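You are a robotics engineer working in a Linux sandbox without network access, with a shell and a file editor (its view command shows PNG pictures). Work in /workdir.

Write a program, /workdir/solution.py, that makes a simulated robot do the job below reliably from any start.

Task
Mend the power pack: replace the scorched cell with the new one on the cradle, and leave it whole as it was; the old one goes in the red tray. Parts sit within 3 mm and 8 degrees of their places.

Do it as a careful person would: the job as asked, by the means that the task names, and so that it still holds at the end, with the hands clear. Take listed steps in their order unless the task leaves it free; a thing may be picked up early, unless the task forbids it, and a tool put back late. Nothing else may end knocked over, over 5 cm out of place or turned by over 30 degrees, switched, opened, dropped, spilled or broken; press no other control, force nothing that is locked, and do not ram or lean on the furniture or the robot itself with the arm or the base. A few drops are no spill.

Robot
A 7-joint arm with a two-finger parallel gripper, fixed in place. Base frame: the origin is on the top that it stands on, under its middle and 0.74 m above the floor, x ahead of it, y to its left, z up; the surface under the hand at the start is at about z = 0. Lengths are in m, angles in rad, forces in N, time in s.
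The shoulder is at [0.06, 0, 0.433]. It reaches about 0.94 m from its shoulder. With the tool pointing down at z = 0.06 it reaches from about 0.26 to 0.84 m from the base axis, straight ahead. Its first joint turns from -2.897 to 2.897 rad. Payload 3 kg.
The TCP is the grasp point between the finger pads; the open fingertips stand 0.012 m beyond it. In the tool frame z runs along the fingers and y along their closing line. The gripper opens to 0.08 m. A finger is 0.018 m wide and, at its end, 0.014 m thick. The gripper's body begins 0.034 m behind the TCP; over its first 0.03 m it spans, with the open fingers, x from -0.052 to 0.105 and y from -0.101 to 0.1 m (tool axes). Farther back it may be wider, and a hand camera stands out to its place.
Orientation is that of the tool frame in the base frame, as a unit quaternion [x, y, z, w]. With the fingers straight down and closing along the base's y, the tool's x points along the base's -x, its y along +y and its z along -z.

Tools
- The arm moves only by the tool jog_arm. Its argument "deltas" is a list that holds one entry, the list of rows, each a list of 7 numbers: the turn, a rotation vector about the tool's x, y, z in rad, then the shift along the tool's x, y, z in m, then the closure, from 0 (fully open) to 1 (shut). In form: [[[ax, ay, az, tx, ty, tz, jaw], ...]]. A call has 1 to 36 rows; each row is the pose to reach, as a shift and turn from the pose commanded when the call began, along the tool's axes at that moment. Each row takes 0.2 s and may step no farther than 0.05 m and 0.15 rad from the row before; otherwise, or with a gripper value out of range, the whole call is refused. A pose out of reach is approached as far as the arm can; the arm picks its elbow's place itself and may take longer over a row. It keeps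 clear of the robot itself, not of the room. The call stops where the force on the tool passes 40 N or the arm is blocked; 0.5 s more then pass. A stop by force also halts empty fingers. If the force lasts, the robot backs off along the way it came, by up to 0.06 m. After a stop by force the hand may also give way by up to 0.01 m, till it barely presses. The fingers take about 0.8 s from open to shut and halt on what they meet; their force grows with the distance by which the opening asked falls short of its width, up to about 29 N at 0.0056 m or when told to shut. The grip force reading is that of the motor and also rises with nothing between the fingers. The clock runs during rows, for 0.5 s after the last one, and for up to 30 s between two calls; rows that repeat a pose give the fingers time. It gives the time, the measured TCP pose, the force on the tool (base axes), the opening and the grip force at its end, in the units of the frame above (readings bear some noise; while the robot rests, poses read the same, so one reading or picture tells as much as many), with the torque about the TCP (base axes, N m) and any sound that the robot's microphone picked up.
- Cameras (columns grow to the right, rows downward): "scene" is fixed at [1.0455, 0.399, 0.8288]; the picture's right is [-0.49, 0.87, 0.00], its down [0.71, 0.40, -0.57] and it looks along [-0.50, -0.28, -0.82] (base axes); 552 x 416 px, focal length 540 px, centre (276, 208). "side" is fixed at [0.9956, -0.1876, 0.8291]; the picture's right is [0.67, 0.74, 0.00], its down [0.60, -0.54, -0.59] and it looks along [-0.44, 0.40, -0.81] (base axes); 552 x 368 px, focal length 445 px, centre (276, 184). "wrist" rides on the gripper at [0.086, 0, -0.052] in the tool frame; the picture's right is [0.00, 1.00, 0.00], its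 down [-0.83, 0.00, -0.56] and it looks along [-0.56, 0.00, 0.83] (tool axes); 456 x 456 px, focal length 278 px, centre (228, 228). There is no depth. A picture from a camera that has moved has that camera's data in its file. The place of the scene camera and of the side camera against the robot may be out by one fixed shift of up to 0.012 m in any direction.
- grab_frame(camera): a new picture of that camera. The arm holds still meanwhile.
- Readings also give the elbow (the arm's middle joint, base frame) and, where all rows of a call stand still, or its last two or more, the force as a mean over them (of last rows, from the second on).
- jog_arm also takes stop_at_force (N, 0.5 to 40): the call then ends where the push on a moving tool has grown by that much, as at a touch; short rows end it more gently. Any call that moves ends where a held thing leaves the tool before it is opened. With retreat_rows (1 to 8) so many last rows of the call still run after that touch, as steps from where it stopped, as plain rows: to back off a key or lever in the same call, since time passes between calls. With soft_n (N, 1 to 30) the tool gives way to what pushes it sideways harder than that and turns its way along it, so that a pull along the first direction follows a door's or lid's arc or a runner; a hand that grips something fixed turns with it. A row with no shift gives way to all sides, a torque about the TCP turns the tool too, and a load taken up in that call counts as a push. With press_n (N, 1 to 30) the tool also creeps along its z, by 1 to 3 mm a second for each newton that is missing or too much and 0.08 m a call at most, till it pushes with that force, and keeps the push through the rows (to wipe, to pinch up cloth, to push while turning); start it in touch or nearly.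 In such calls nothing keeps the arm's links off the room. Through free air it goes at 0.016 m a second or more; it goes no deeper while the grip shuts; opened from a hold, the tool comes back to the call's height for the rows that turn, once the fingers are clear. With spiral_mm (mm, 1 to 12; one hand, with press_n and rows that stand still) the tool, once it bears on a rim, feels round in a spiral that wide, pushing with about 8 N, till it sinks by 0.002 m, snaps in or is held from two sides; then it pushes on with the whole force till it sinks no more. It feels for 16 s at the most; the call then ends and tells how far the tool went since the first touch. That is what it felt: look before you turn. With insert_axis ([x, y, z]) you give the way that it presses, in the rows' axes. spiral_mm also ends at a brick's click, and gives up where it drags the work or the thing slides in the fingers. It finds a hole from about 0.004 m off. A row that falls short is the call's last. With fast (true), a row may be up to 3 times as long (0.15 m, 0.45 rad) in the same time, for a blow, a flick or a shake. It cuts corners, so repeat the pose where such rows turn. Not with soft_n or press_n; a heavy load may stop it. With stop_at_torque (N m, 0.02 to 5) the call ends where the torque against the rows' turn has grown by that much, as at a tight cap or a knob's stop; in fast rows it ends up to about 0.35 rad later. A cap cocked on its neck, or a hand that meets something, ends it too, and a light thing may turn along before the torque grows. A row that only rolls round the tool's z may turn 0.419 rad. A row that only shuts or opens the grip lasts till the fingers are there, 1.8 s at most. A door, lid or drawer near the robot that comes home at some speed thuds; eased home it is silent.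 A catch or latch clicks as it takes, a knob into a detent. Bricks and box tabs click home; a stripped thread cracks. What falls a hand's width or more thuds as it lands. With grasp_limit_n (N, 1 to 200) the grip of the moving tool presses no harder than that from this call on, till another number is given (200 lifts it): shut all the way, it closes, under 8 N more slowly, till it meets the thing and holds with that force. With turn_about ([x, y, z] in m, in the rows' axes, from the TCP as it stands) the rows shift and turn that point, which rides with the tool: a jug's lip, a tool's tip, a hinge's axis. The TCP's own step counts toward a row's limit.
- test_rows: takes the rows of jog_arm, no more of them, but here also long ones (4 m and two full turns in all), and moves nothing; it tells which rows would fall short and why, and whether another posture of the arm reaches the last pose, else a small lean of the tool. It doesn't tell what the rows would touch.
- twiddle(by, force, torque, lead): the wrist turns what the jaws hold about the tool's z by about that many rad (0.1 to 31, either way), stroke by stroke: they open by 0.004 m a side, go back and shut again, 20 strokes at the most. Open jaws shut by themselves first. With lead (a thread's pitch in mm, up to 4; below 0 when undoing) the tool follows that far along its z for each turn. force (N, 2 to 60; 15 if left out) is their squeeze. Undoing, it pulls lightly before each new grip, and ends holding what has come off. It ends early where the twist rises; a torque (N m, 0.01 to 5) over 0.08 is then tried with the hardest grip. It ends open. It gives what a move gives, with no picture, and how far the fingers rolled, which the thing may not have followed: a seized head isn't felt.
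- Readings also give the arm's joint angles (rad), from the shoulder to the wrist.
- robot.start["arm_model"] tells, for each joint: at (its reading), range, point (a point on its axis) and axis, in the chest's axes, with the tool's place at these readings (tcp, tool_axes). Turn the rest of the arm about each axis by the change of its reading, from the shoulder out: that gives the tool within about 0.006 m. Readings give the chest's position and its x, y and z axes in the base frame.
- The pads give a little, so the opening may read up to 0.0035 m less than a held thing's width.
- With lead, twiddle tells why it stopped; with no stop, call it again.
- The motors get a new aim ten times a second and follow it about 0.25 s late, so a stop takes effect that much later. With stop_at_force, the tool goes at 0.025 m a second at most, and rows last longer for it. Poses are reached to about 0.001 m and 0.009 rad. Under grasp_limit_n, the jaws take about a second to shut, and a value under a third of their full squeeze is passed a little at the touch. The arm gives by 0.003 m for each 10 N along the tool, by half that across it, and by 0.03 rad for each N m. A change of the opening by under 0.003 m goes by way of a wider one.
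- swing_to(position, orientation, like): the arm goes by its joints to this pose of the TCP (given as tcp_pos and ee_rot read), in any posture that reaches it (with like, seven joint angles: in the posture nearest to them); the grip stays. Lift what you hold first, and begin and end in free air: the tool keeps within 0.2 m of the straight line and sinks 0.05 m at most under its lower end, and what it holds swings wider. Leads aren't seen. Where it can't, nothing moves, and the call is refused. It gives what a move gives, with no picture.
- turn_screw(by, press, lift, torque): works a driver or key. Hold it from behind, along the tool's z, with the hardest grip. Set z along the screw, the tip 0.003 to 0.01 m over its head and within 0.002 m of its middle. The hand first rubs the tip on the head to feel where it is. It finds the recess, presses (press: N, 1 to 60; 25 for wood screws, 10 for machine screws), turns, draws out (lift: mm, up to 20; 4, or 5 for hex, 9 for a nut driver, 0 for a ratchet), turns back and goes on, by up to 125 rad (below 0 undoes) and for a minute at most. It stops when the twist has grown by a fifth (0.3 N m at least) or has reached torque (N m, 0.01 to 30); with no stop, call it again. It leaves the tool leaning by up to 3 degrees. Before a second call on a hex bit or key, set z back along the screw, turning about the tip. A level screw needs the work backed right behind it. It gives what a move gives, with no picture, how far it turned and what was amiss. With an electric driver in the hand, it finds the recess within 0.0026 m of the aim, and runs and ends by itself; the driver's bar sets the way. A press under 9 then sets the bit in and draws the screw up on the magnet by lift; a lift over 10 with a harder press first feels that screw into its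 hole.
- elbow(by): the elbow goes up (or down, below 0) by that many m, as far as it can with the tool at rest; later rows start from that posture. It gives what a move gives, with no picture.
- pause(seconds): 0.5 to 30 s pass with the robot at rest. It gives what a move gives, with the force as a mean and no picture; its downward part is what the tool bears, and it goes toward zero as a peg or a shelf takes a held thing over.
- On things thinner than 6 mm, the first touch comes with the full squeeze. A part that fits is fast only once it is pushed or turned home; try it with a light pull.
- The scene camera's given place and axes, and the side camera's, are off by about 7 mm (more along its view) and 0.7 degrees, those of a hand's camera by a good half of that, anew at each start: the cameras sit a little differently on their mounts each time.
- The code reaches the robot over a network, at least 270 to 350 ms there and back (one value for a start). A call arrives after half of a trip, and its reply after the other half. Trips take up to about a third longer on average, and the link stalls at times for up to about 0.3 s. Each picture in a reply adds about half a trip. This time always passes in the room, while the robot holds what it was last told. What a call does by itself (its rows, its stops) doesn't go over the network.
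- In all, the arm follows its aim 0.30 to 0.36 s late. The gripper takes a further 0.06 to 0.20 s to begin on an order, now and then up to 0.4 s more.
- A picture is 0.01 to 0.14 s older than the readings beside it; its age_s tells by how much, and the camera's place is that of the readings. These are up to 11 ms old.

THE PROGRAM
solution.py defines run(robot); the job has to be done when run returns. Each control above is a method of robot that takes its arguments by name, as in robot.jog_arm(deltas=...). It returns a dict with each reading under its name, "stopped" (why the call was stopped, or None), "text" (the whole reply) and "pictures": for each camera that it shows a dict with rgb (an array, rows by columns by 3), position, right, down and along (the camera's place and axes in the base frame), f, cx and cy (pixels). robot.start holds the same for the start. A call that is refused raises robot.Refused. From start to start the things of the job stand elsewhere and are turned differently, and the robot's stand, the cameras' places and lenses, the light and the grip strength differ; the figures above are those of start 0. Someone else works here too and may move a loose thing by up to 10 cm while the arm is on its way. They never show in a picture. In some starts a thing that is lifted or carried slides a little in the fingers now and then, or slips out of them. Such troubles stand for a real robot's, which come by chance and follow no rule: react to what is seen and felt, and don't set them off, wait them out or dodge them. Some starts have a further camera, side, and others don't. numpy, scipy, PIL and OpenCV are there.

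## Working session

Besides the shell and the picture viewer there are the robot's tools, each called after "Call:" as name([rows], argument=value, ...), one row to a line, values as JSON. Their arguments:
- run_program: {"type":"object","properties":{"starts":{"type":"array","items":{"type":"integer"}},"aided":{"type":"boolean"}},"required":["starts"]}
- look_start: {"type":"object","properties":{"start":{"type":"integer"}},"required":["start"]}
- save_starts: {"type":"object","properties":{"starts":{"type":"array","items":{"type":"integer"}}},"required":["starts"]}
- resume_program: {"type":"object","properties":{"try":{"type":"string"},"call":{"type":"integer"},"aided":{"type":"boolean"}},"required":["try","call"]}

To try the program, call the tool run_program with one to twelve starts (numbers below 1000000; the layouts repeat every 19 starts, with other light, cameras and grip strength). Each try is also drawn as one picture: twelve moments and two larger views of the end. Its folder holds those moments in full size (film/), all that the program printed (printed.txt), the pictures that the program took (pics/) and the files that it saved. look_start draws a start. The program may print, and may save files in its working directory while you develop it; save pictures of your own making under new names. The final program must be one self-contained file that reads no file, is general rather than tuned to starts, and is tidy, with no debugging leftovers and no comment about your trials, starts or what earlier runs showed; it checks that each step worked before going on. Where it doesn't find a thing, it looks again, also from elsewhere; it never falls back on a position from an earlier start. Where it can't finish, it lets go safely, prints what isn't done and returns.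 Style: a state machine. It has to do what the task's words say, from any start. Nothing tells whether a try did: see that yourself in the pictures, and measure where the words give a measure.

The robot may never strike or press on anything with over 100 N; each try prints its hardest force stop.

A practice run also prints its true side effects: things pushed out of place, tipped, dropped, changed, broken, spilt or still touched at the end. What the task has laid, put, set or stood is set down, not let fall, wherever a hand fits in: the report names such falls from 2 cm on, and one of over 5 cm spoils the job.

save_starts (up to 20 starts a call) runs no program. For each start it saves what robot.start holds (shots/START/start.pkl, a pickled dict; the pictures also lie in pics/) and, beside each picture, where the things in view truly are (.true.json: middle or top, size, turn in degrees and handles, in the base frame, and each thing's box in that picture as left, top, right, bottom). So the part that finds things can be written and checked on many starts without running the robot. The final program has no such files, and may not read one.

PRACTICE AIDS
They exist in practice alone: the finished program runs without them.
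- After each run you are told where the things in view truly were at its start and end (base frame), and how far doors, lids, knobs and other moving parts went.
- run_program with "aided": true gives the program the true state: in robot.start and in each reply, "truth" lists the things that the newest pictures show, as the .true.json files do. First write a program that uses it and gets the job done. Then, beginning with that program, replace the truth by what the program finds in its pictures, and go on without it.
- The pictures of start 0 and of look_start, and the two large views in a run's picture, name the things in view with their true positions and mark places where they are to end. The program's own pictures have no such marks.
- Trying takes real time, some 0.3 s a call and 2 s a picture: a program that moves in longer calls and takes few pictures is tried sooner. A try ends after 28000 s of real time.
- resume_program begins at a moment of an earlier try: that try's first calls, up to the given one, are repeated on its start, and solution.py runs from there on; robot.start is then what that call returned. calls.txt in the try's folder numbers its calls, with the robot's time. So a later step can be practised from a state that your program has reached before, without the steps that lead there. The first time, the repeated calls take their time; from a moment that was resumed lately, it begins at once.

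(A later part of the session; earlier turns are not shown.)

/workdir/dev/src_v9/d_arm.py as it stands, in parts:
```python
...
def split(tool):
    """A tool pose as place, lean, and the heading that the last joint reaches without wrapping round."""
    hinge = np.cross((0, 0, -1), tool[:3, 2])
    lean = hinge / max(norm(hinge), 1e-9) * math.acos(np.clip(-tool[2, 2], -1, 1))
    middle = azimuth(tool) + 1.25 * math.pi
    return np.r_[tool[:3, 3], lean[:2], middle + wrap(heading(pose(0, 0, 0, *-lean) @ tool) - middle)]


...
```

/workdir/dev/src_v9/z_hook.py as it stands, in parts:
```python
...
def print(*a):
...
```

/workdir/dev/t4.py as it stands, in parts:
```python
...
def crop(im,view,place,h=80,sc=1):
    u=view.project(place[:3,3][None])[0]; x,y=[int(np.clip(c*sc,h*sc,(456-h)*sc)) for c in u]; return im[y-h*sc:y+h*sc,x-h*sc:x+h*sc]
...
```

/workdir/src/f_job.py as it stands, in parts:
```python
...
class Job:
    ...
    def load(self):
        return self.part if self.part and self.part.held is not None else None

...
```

View /tmp/e.png

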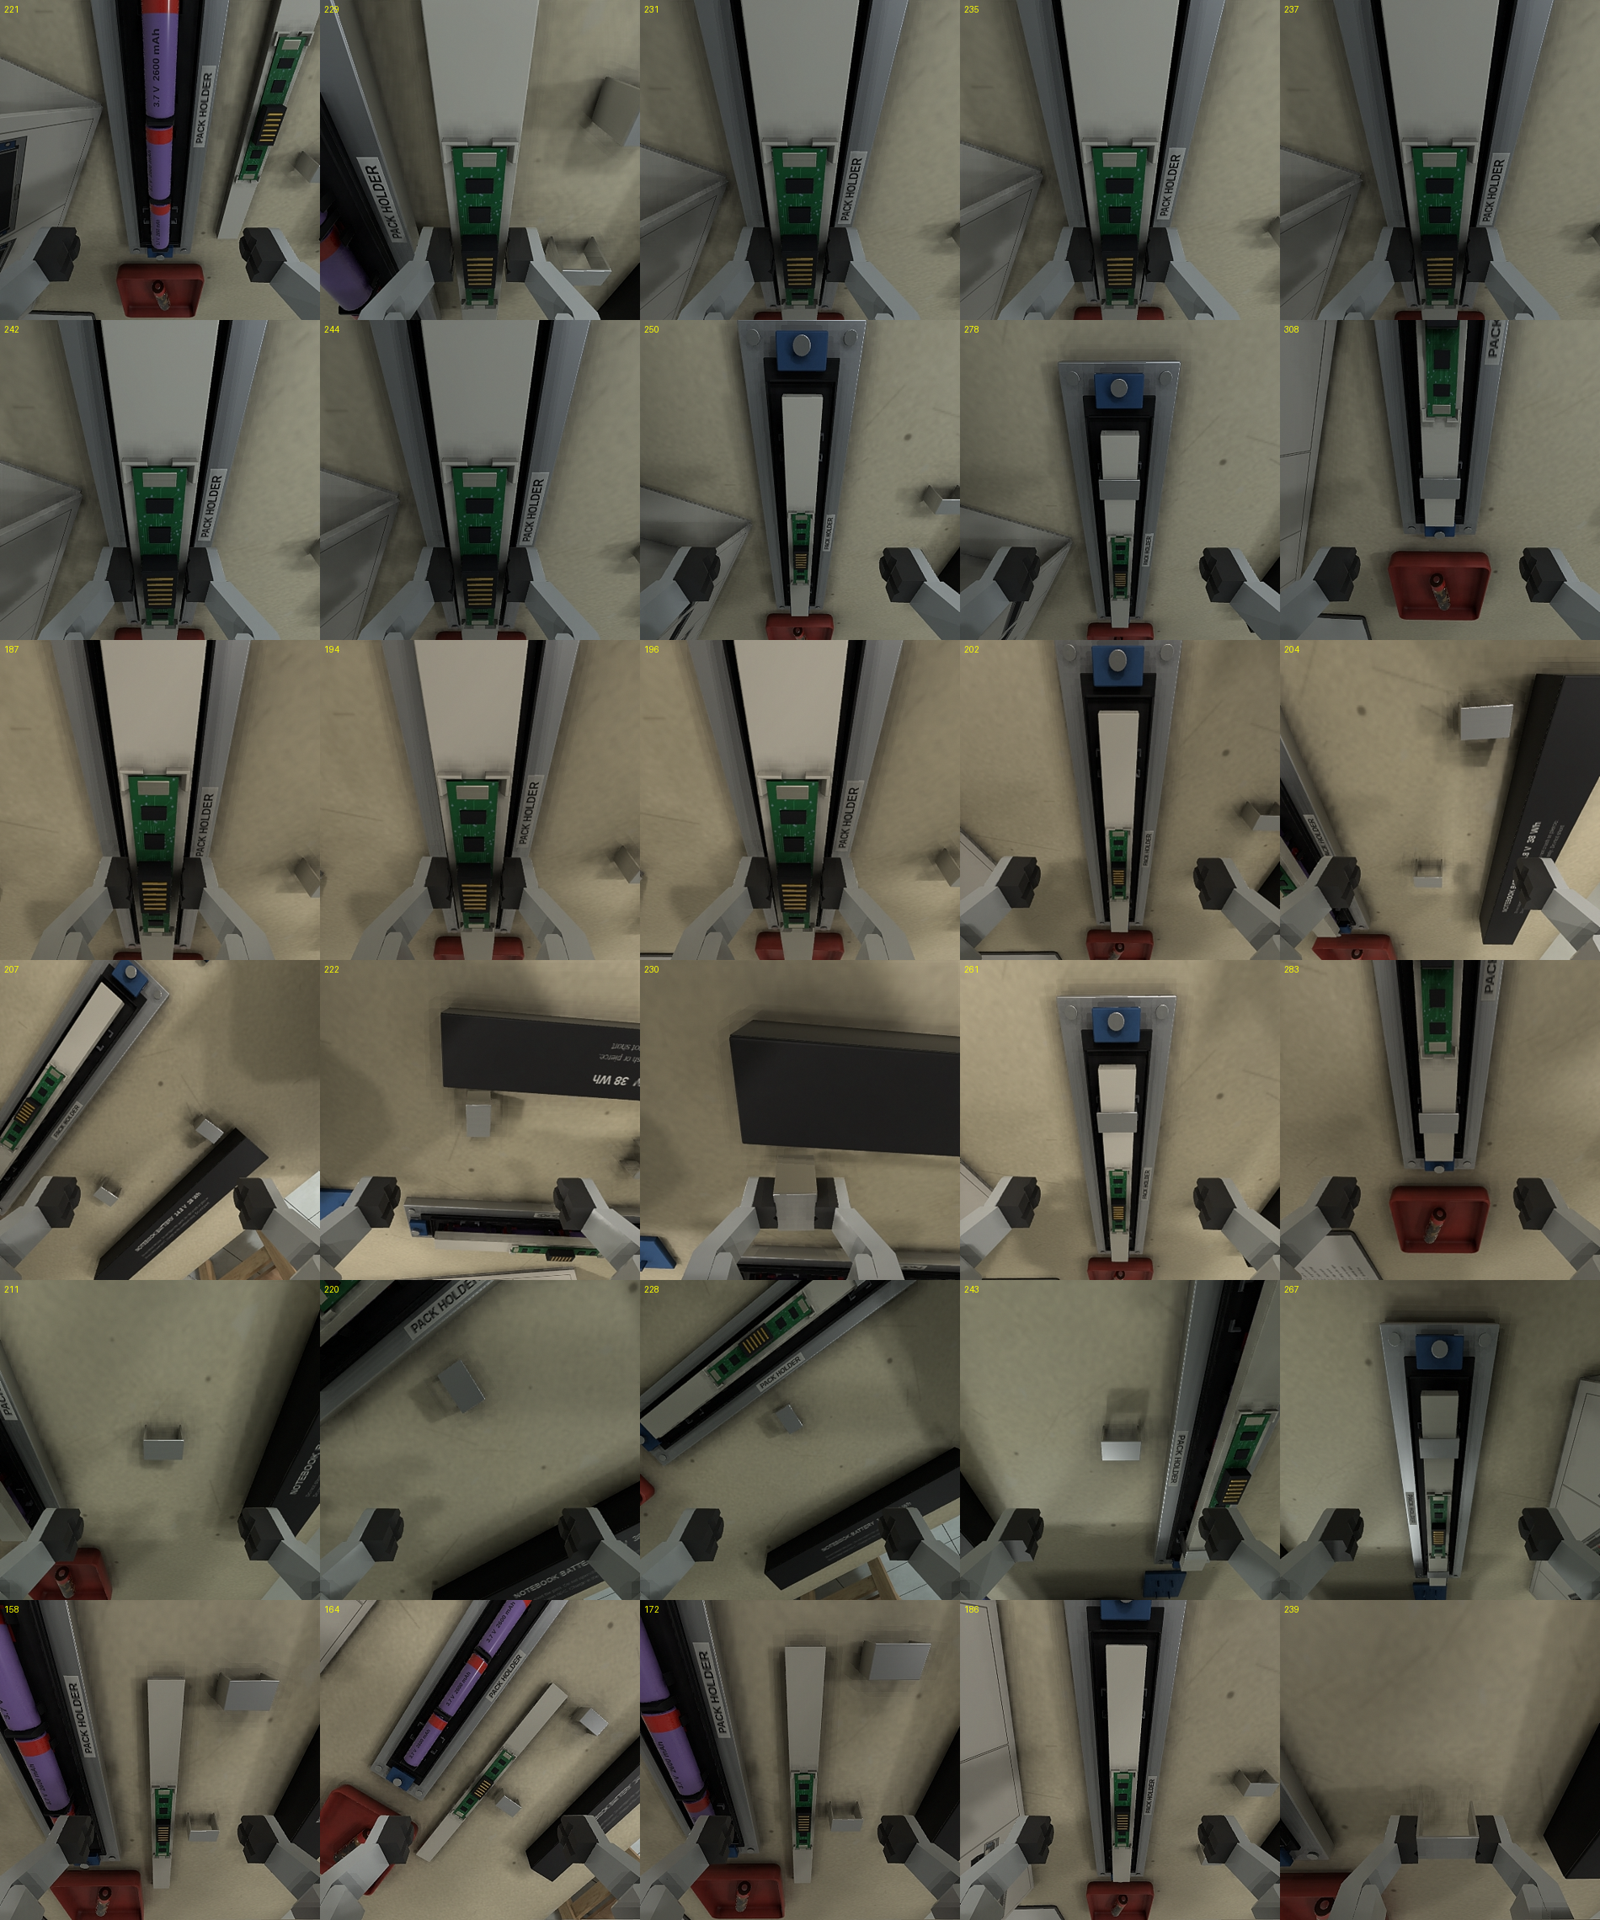

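```bash
cd /workdir; sed -n 192,222p runs/067_start1026/calls.txt | tr '\n' ';'; echo; grep -o '"name": "leaflet"[^}]*' shots/0/pics/*.true.json shots/0/*.true.json 2>/dev/null | head -2 | cut -c1-300
cat > solution.py <<'E'
def run(robot):
    print(robot.start['text'][:900])
E
```

```text
192 380.7 s grab_frame;193 383.9 s jog_arm;194 384.3 s grab_frame;195 386.2 s jog_arm;196 387.6 s jog_arm;197 389.0 s jog_arm;198 389.5 s grab_frame;199 392.0 s jog_arm;200 392.4 s grab_frame;201 394.2 s jog_arm;202 395.6 s jog_arm;203 397.1 s jog_arm;204 397.4 s grab_frame;205 400.0 s jog_arm;206 400.4 s grab_frame;207 401.8 s jog_arm;208 403.6 s jog_arm;209 405.3 s jog_arm;210 406.7 s jog_arm;211 409.3 s jog_arm;212 409.7 s grab_frame;213 413.2 s jog_arm;214 413.6 s grab_frame;215 417.1 s jog_arm;216 418.3 s jog_arm;217 420.5 s jog_arm;218 422.4 s jog_arm;219 423.8 s jog_arm;220 425.2 s jog_arm;221 425.6 s grab_frame;222 429.5 s jog_arm;
```

Call:
resume_program(try="067_start1028", call=220)

```text
start 1028: the program ran to its end; ended at 421 s after 0 calls; force stops 1, the hardest at 50 N; side effects: none; picture: runs/068_start1028/film.png
truly, at the start (base frame, m): cell middle [0.235, 0.039, 0.009], turned 73.0 degrees; battery cover middle [0.435, 0.131, 0.032], turned -135.0 degrees; scrap top [0.644, 0.339, 0.004], turned -135.0 degrees; leaflet middle [0.686, -0.019, 0.133], turned -125.0 degrees; red tray middle [0.644, 0.339, 0.011], turned -135.0 degrees; cradle middle [0.226, -0.057, 0.008], turned -135.0 degrees
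truly, at the end (base frame, m): cell middle [0.511, 0.206, 0.024], turned -135.0 degrees; cell middle [0.46, 0.155, 0.024], turned -135.0 degrees; cell retainer middle [0.436, 0.13, 0.033], turned -135.0 degrees; protection board middle [0.436, 0.13, 0.041], turned -135.0 degrees; steel clip middle [0.454, 0.269, 0.015], turned -149.0 degrees; steel clip middle [0.36, 0.055, 0.027], turned -135.0 degrees; battery cover middle [0.294, 0.301, 0.017], turned -135.0 degrees; scorched cell middle [0.649, 0.34, 0.013], turned -150.0 degrees; scrap top [0.644, 0.339, 0.004], turned -135.0 degrees; red tray middle [0.644, 0.339, 0.011], turned -135.0 degrees; leaflet middle [0.686, -0.019, 0.133], turned -125.0 degrees; cradle middle [0.226, -0.057, 0.008], turned -135.0 degrees
time: 420.4
tcp_pos: [0.487, 0.2225, 0.0692]
ee_rot: [-0.389, 0.921, 0.013, -0.009]
ft_force: [0.3, 0.4, 1.3]
mean force: [-34.01, 15.84, 11.18]
moment: [-0.05, -0.02, -0.02]
width: 0.0
gripper_force: 20.0
joint angles: [0.347, 0.625, 0.094, 2.349, -0.148, 0.19, -0.229]
elbow: [0.2913, 0.0917, 0.6413]
joints allow a turn about the tool's z of: [3.142, -4.189]
chest position: [-0.0001, -0.0002, 0.433]
chest axes: [[1.0, -0.0001, 0.0002], [0.0001, 1.0, 0.0], [-0.0002, 0.0, 1.0]]
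stops so far: 1, the hardest at 50 N
stopped in row 12: the force on the tool passed its limit at 50 N (the readings are from after the stop); the commanded pose is now the measured one
```

```bash
cd /workdir; cp solution.py /tmp/printer.py; cp dev/final_066.py solution.py
```

```text
(no output)
```

```bash
cd /workdir; sed -n '/^STAND\|^HOLDER/,$p' src/b_models.py | head -70; python3 - <<'E'
import glob,pickle,numpy as np
rows=[]
for f in sorted(glob.glob('/workdir/runs/0[3-6]*/log.pkl')):
    try: d=pickle.load(open(f,'rb'))
    except Exception: continue
    L=[e for e in d['log'] if e.get('truth')]
    if not L: continue
    first=next((t for e in L for t in e['truth'] if t['name']=='cell retainer' and 'centre' in t),None)
    last=[t for e in L if e['state']=='verify' and e['part']=='clip' for t in e['truth'] if t['name']=='cell retainer']
    if first and last:
        t=last[-1]; rows.append((f.split('/')[-2],np.round((np.array(t['centre'])-first['centre'])*1000,1).tolist(),first['centre'][2],t['centre'][2],t['tilt']))
print(len(rows))
for r in sorted(rows,key=lambda r:-r[4])[:12]: print(r)
print(np.percentile([r[3] for r in rows],[0,50,90,100]))
E
```

```text
HOLDER_BOXES = [box(185, 37.5, (0, 12), 'steel'), box(166, 24, (12, 15), 'black'),
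                box((160, 180), 15, (15, 20), 'blue'), box((-160, -180), 15, (15, 20), 'blue')]
SCREW_HEADS = [edge for x in (-0.172, 0.172)
               for edge in placed(pose(x, pitch=-math.pi / 2), ring_edges(24.5, 5, 'disc'))]
HOLDER = Shape(HOLDER_BOXES, SCREW_HEADS)
CLOSED_PACK = Shape(HOLDER_BOXES + [box(151, 20, (15, 49), 'black')], SCREW_HEADS)
COVER = Shape([box(151, 20, 17, 'black')])
CLIP = Shape([box(9, 14.5, (10.3, 11.5), 'steel'), box(9, (13.3, 14.5), (-11.5, 10.3), 'steel'),
              box(9, (-13.3, -14.5), (-11.5, 10.3), 'steel')])
RETAINER_BOXES = [box(147, 12.25, 4.5, 'cream'), *(box((end * 56, end * 58), (side * 3, side * 10.5), (4.5, 8))
                                                   for end in (-1, 1) for side in (-1, 1))]
HOLLOW_RIM = [(point, span, [(0, 0, -1)] * 2, True, 'any')
              for point, span, faces, *_ in box_edges(box(144.8, 10.05, 4.5), []) if np.sum(faces, 0)[2] < 0]
BARE_RETAINER = Shape(RETAINER_BOXES, HOLLOW_RIM)
RETAINER = Shape(RETAINER_BOXES + board_boxes(4.5))
BOARD = Shape(board_boxes(-5))
BAYS = Shape([box(149, 10, (15, 33))])
STAND = Shape([box((-225, 132), (-140, 220), (75, 100))])      # the plate that the arm stands on
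TRAY = Shape([box(70, 60, (0, 22), 'red')])
NEW_CELL, OLD_CELL = cell_shape('purple'), cell_shape('any')
99
('033_start50', [0.0, 1.0, 0.0], 0.033, 0.033, 0)
('033_start51', [0.0, 1.0, 0.0], 0.033, 0.033, 0)
('033_start53', [0.0, 0.0, 0.0], 0.033, 0.033, 0)
('033_start54', [1.0, 0.0, 0.0], 0.033, 0.033, 0)
('033_start55', [1.0, 0.0, 0.0], 0.033, 0.033, 0)
('033_start56', [0.0, 0.0, 0.0], 0.033, 0.033, 0)
('033_start57', [0.0, -1.0, 0.0], 0.033, 0.033, 0)
('033_start58', [0.0, 1.0, 0.0], 0.033, 0.033, 0)
('033_start60', [0.0, -1.0, 0.0], 0.033, 0.033, 0)
('033_start61', [0.0, 0.0, 0.0], 0.033, 0.033, 0)
('037_start44', [0.0, 1.0, 0.0], 0.033, 0.033, 0)
('037_start52', [-1.0, 1.0, 0.0], 0.033, 0.033, 0)
[0.033 0.033 0.033 0.033]
```

```bash
cd /workdir; cat > solution.py <<'E'
def run(robot):
    seen = robot.start['truth'] + robot.grab_frame(camera='scene')['truth']
    for line in sorted({str((t['name'], t.get('centre'), t.get('yaw'), t.get('tilt'))) for t in seen
                        if any(k in t['name'] for k in ('retainer', 'clip', 'board', 'cell'))}):
        print(line)
E
cp solution.py /tmp/truth_printer.py
```

```text
(no output)
```

Call:
resume_program(try="067_start1028", call=306, aided=true)

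```text
start 1028: the program ran to its end; ended at 609 s after 1 calls; force stops 1, the hardest at 50 N; side effects: none; picture: runs/069_start1028/film.png
truly, at the start (base frame, m): cell middle [0.235, 0.039, 0.009], turned 73.0 degrees; battery cover middle [0.435, 0.131, 0.032], turned -135.0 degrees; scrap top [0.644, 0.339, 0.004], turned -135.0 degrees; leaflet middle [0.686, -0.019, 0.133], turned -125.0 degrees; red tray middle [0.644, 0.339, 0.011], turned -135.0 degrees; cradle middle [0.226, -0.057, 0.008], turned -135.0 degrees
truly, at the end (base frame, m): cell middle [0.46, 0.155, 0.024], turned -135.0 degrees; cell middle [0.41, 0.106, 0.024], turned -135.0 degrees; cell retainer middle [0.436, 0.131, 0.033], turned -135.0 degrees; protection board middle [0.436, 0.13, 0.041], turned -135.0 degrees; steel clip middle [0.51, 0.206, 0.027], turned -135.0 degrees; steel clip middle [0.36, 0.055, 0.027], turned -135.0 degrees; battery cover middle [0.294, 0.301, 0.017], turned -135.0 degrees; scorched cell middle [0.649, 0.34, 0.013], turned -150.0 degrees; scrap top [0.644, 0.339, 0.004], turned -135.0 degrees; cradle middle [0.226, -0.057, 0.008], turned -135.0 degrees; red tray middle [0.644, 0.339, 0.011], turned -135.0 degrees
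('cell retainer', [0.436, 0.131, 0.033], -135.0, 0)
('cell', [0.41, 0.106, 0.024], -135.0, 0)
('cell', [0.46, 0.155, 0.024], -135.0, 17)
('protection board', [0.436, 0.13, 0.041], -135.0, 0)
('scorched cell', [0.649, 0.34, 0.013], -150.0, 23)
('steel clip', [0.36, 0.055, 0.027], -135.0, 0)
('steel clip', [0.51, 0.206, 0.027], -135.0, 0)
```

```bash
cd /workdir; cp dev/final_066.py solution.py
```

```text
(no output)
```

```bash
cd /workdir; cat > solution.py <<'E'
def run(robot):
    s = robot.start
    print(s['tcp_pos'], s['ft_force'], s['width'], s.get('heard'), s['stopped'])
    for k in range(5):
        r = robot.jog_arm(deltas=[[[0, 0, 0, 0, 0, -0.0007, 1]] * 3])
        print(r['tcp_pos'], r.get('mean force'), r.get('heard'), r['stopped'])
E
```

```text
(no output)
```

Call:
resume_program(try="067_start1028", call=318)

```text
start 1028: the program ran to its end; ended at 640 s after 5 calls; force stops 0; side effects: bp cover is still touched; picture: runs/070_start1028/film.png
truly, at the start (base frame, m): cell middle [0.235, 0.039, 0.009], turned 73.0 degrees; battery cover middle [0.435, 0.131, 0.032], turned -135.0 degrees; scrap top [0.644, 0.339, 0.004], turned -135.0 degrees; leaflet middle [0.686, -0.019, 0.133], turned -125.0 degrees; red tray middle [0.644, 0.339, 0.011], turned -135.0 degrees; cradle middle [0.226, -0.057, 0.008], turned -135.0 degrees
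truly, at the end (base frame, m): cell retainer middle [0.436, 0.131, 0.033], turned -135.0 degrees; protection board middle [0.436, 0.13, 0.041], turned -135.0 degrees; steel clip middle [0.51, 0.206, 0.027], turned -135.0 degrees; steel clip middle [0.36, 0.055, 0.027], turned -135.0 degrees; battery cover middle [0.435, 0.131, 0.036], turned -135.0 degrees; scorched cell middle [0.649, 0.34, 0.013], turned -150.0 degrees; scrap top [0.644, 0.339, 0.004], turned -135.0 degrees; cradle middle [0.226, -0.057, 0.008], turned -135.0 degrees; leaflet middle [0.686, -0.019, 0.133], turned -125.0 degrees; red tray middle [0.644, 0.339, 0.011], turned -135.0 degrees
[0.435, 0.1305, 0.0388] [0.1, -3.6, 0.3] 0.0398 snap stopped in row 2: the force on the tool changed by as much as was asked; the commanded pose now lies on the row's line, as far along as the tool got
[0.435, 0.1305, 0.0388] [0.37, 0.01, -2.69] None None
[0.435, 0.1305, 0.0389] [1.4, 0.38, -5.76] None None
[0.435, 0.1304, 0.0412] [-0.36, 0.07, -1.85] pop None
[0.4351, 0.1306, 0.0418] [0.34, -0.02, -0.73] None None
[0.4349, 0.1304, 0.0428] [-0.02, 0.12, -0.63] None None
```

```bash
cd /workdir; cp dev/final_066.py solution.py; cmp solution.py runs/067_start1035/solution.py && echo "final restored"
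```

```text
final restored
```

```bash
cd /workdir; cat > /tmp/inner.py <<'E'
import glob, json, numpy as np
from PIL import Image, ImageDraw
runs = sorted(glob.glob('/workdir/runs/06[67]_start*'))
W = Image.new('RGB', (8 * 240, 3 * 456))
for i, r in enumerate(runs):
    pics = sorted(glob.glob(r + '/pics/*_wrist.png'))
    meta = [json.load(open(p[:-4] + '.json')) for p in pics]
    def get(m, *ks):
        return np.array(next(m[k] for k in ks if k in m))
    pos = [get(m, 'position', 'pos') for m in meta]
    right = get(meta[-1], 'right')
    on = [k for k in range(len(pics) - 1) if abs((pos[k] - pos[-1]) @ right) < 0.012
          and abs(pos[k][2] - pos[-1][2] + 0.004) < 0.012 and abs(get(meta[k], 'right') @ right) > 0.99]
    for j, k in enumerate(on[-2:]):
        im = Image.open(pics[k]).convert('RGB').resize((456, 456)).crop((168, 0, 288, 456))
        W.paste(im, (240 * (i % 8) + 118 * j, 456 * (i // 8)))
    ImageDraw.Draw(W).text((240 * (i % 8) + 3, 456 * (i // 8) + 440), r[-4:], fill=(255, 255, 0))
W.save('/tmp/inner.png')
E
python3 /tmp/inner.py || cat runs/067_start1035/pics/267_wrist.json; cmp solution.py runs/067_start1035/solution.py && cmp solution.py runs/066_start1012/solution.py && echo identical
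```

```text
identical
```

View /tmp/inner.png

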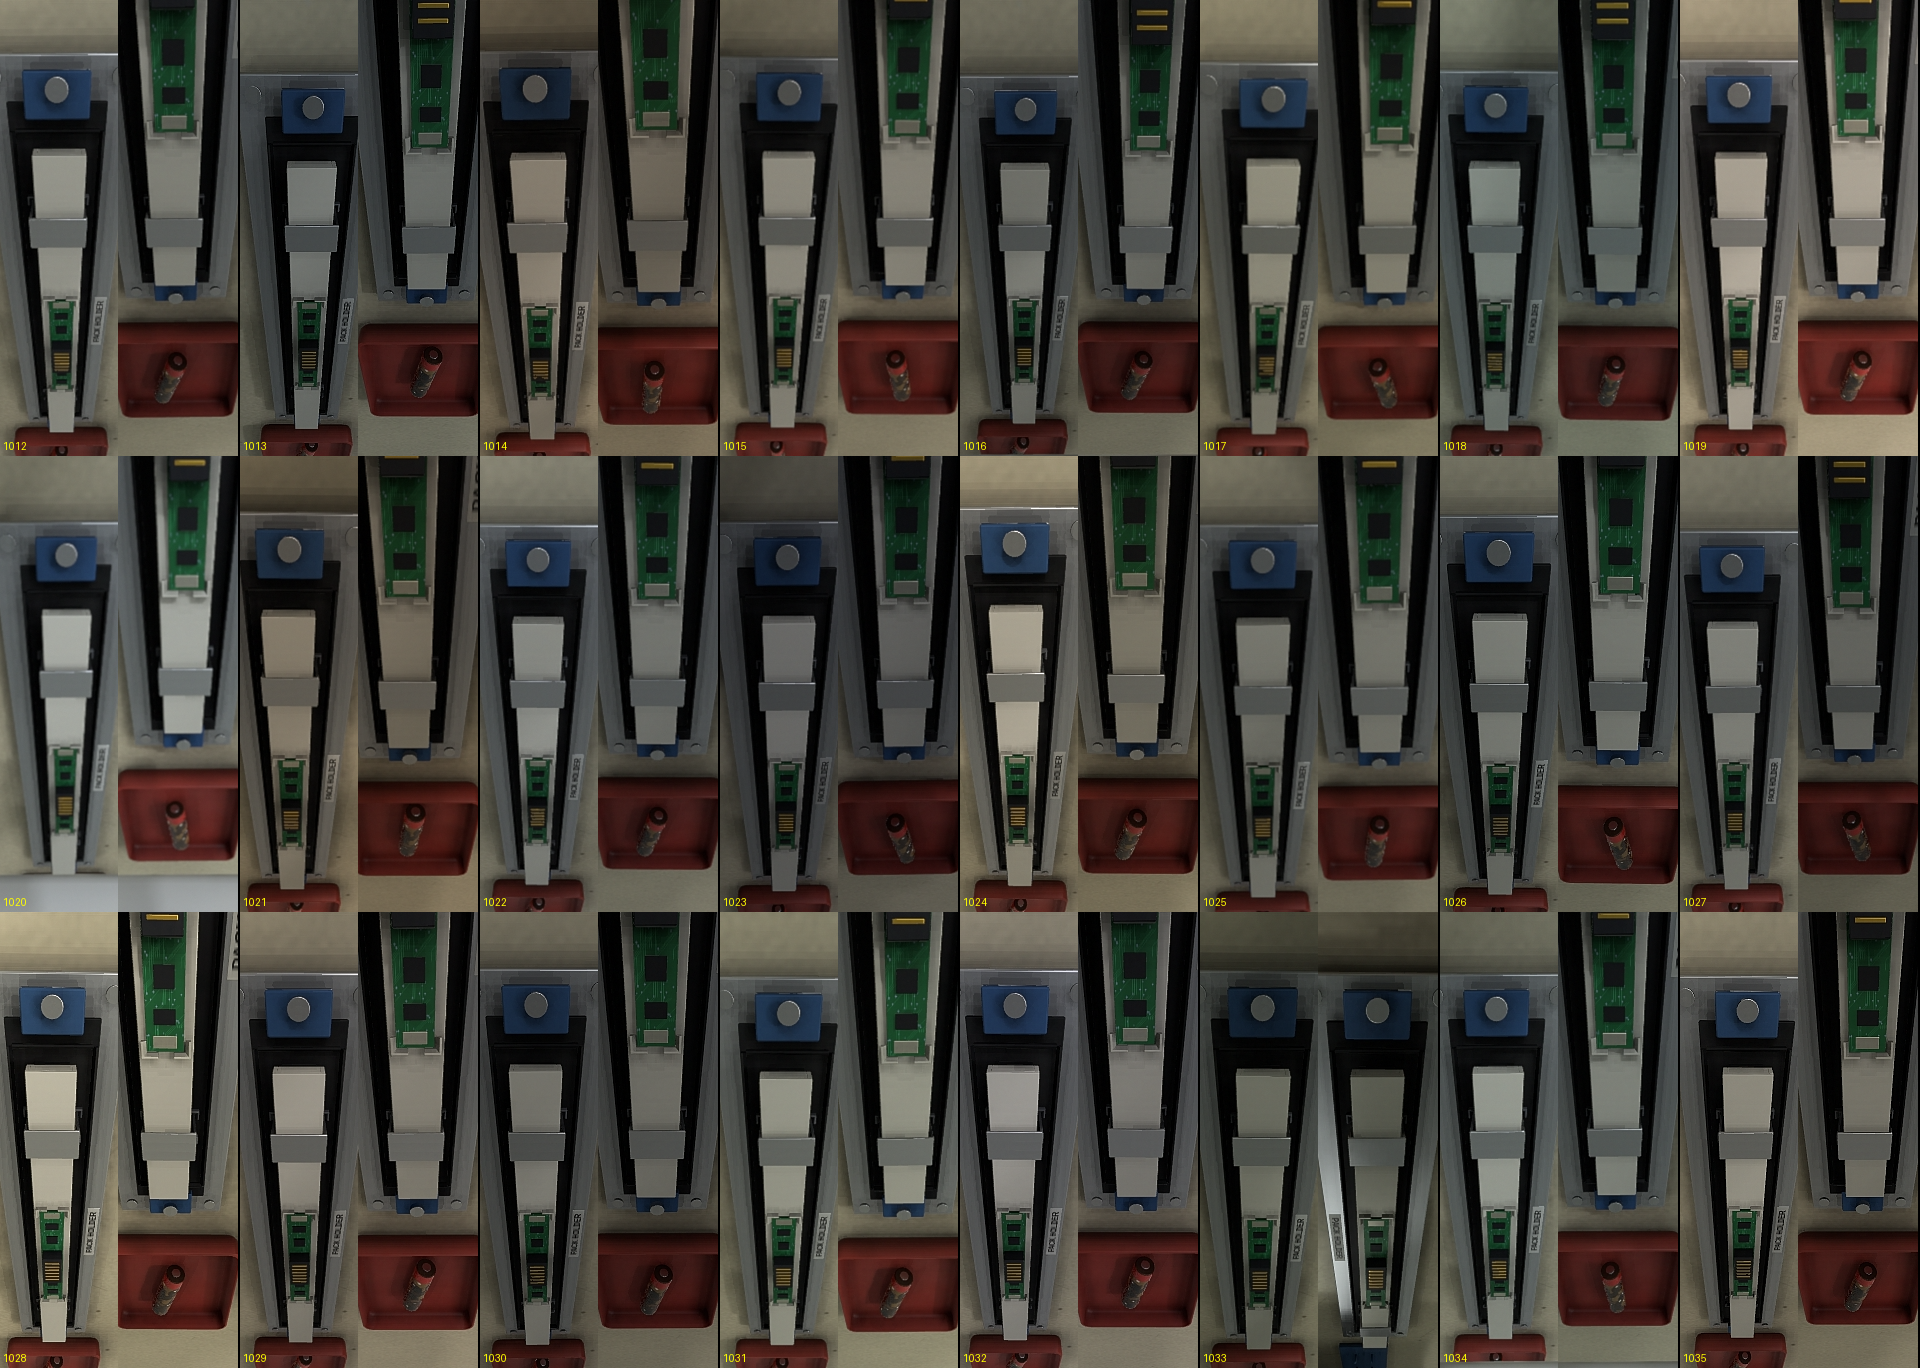

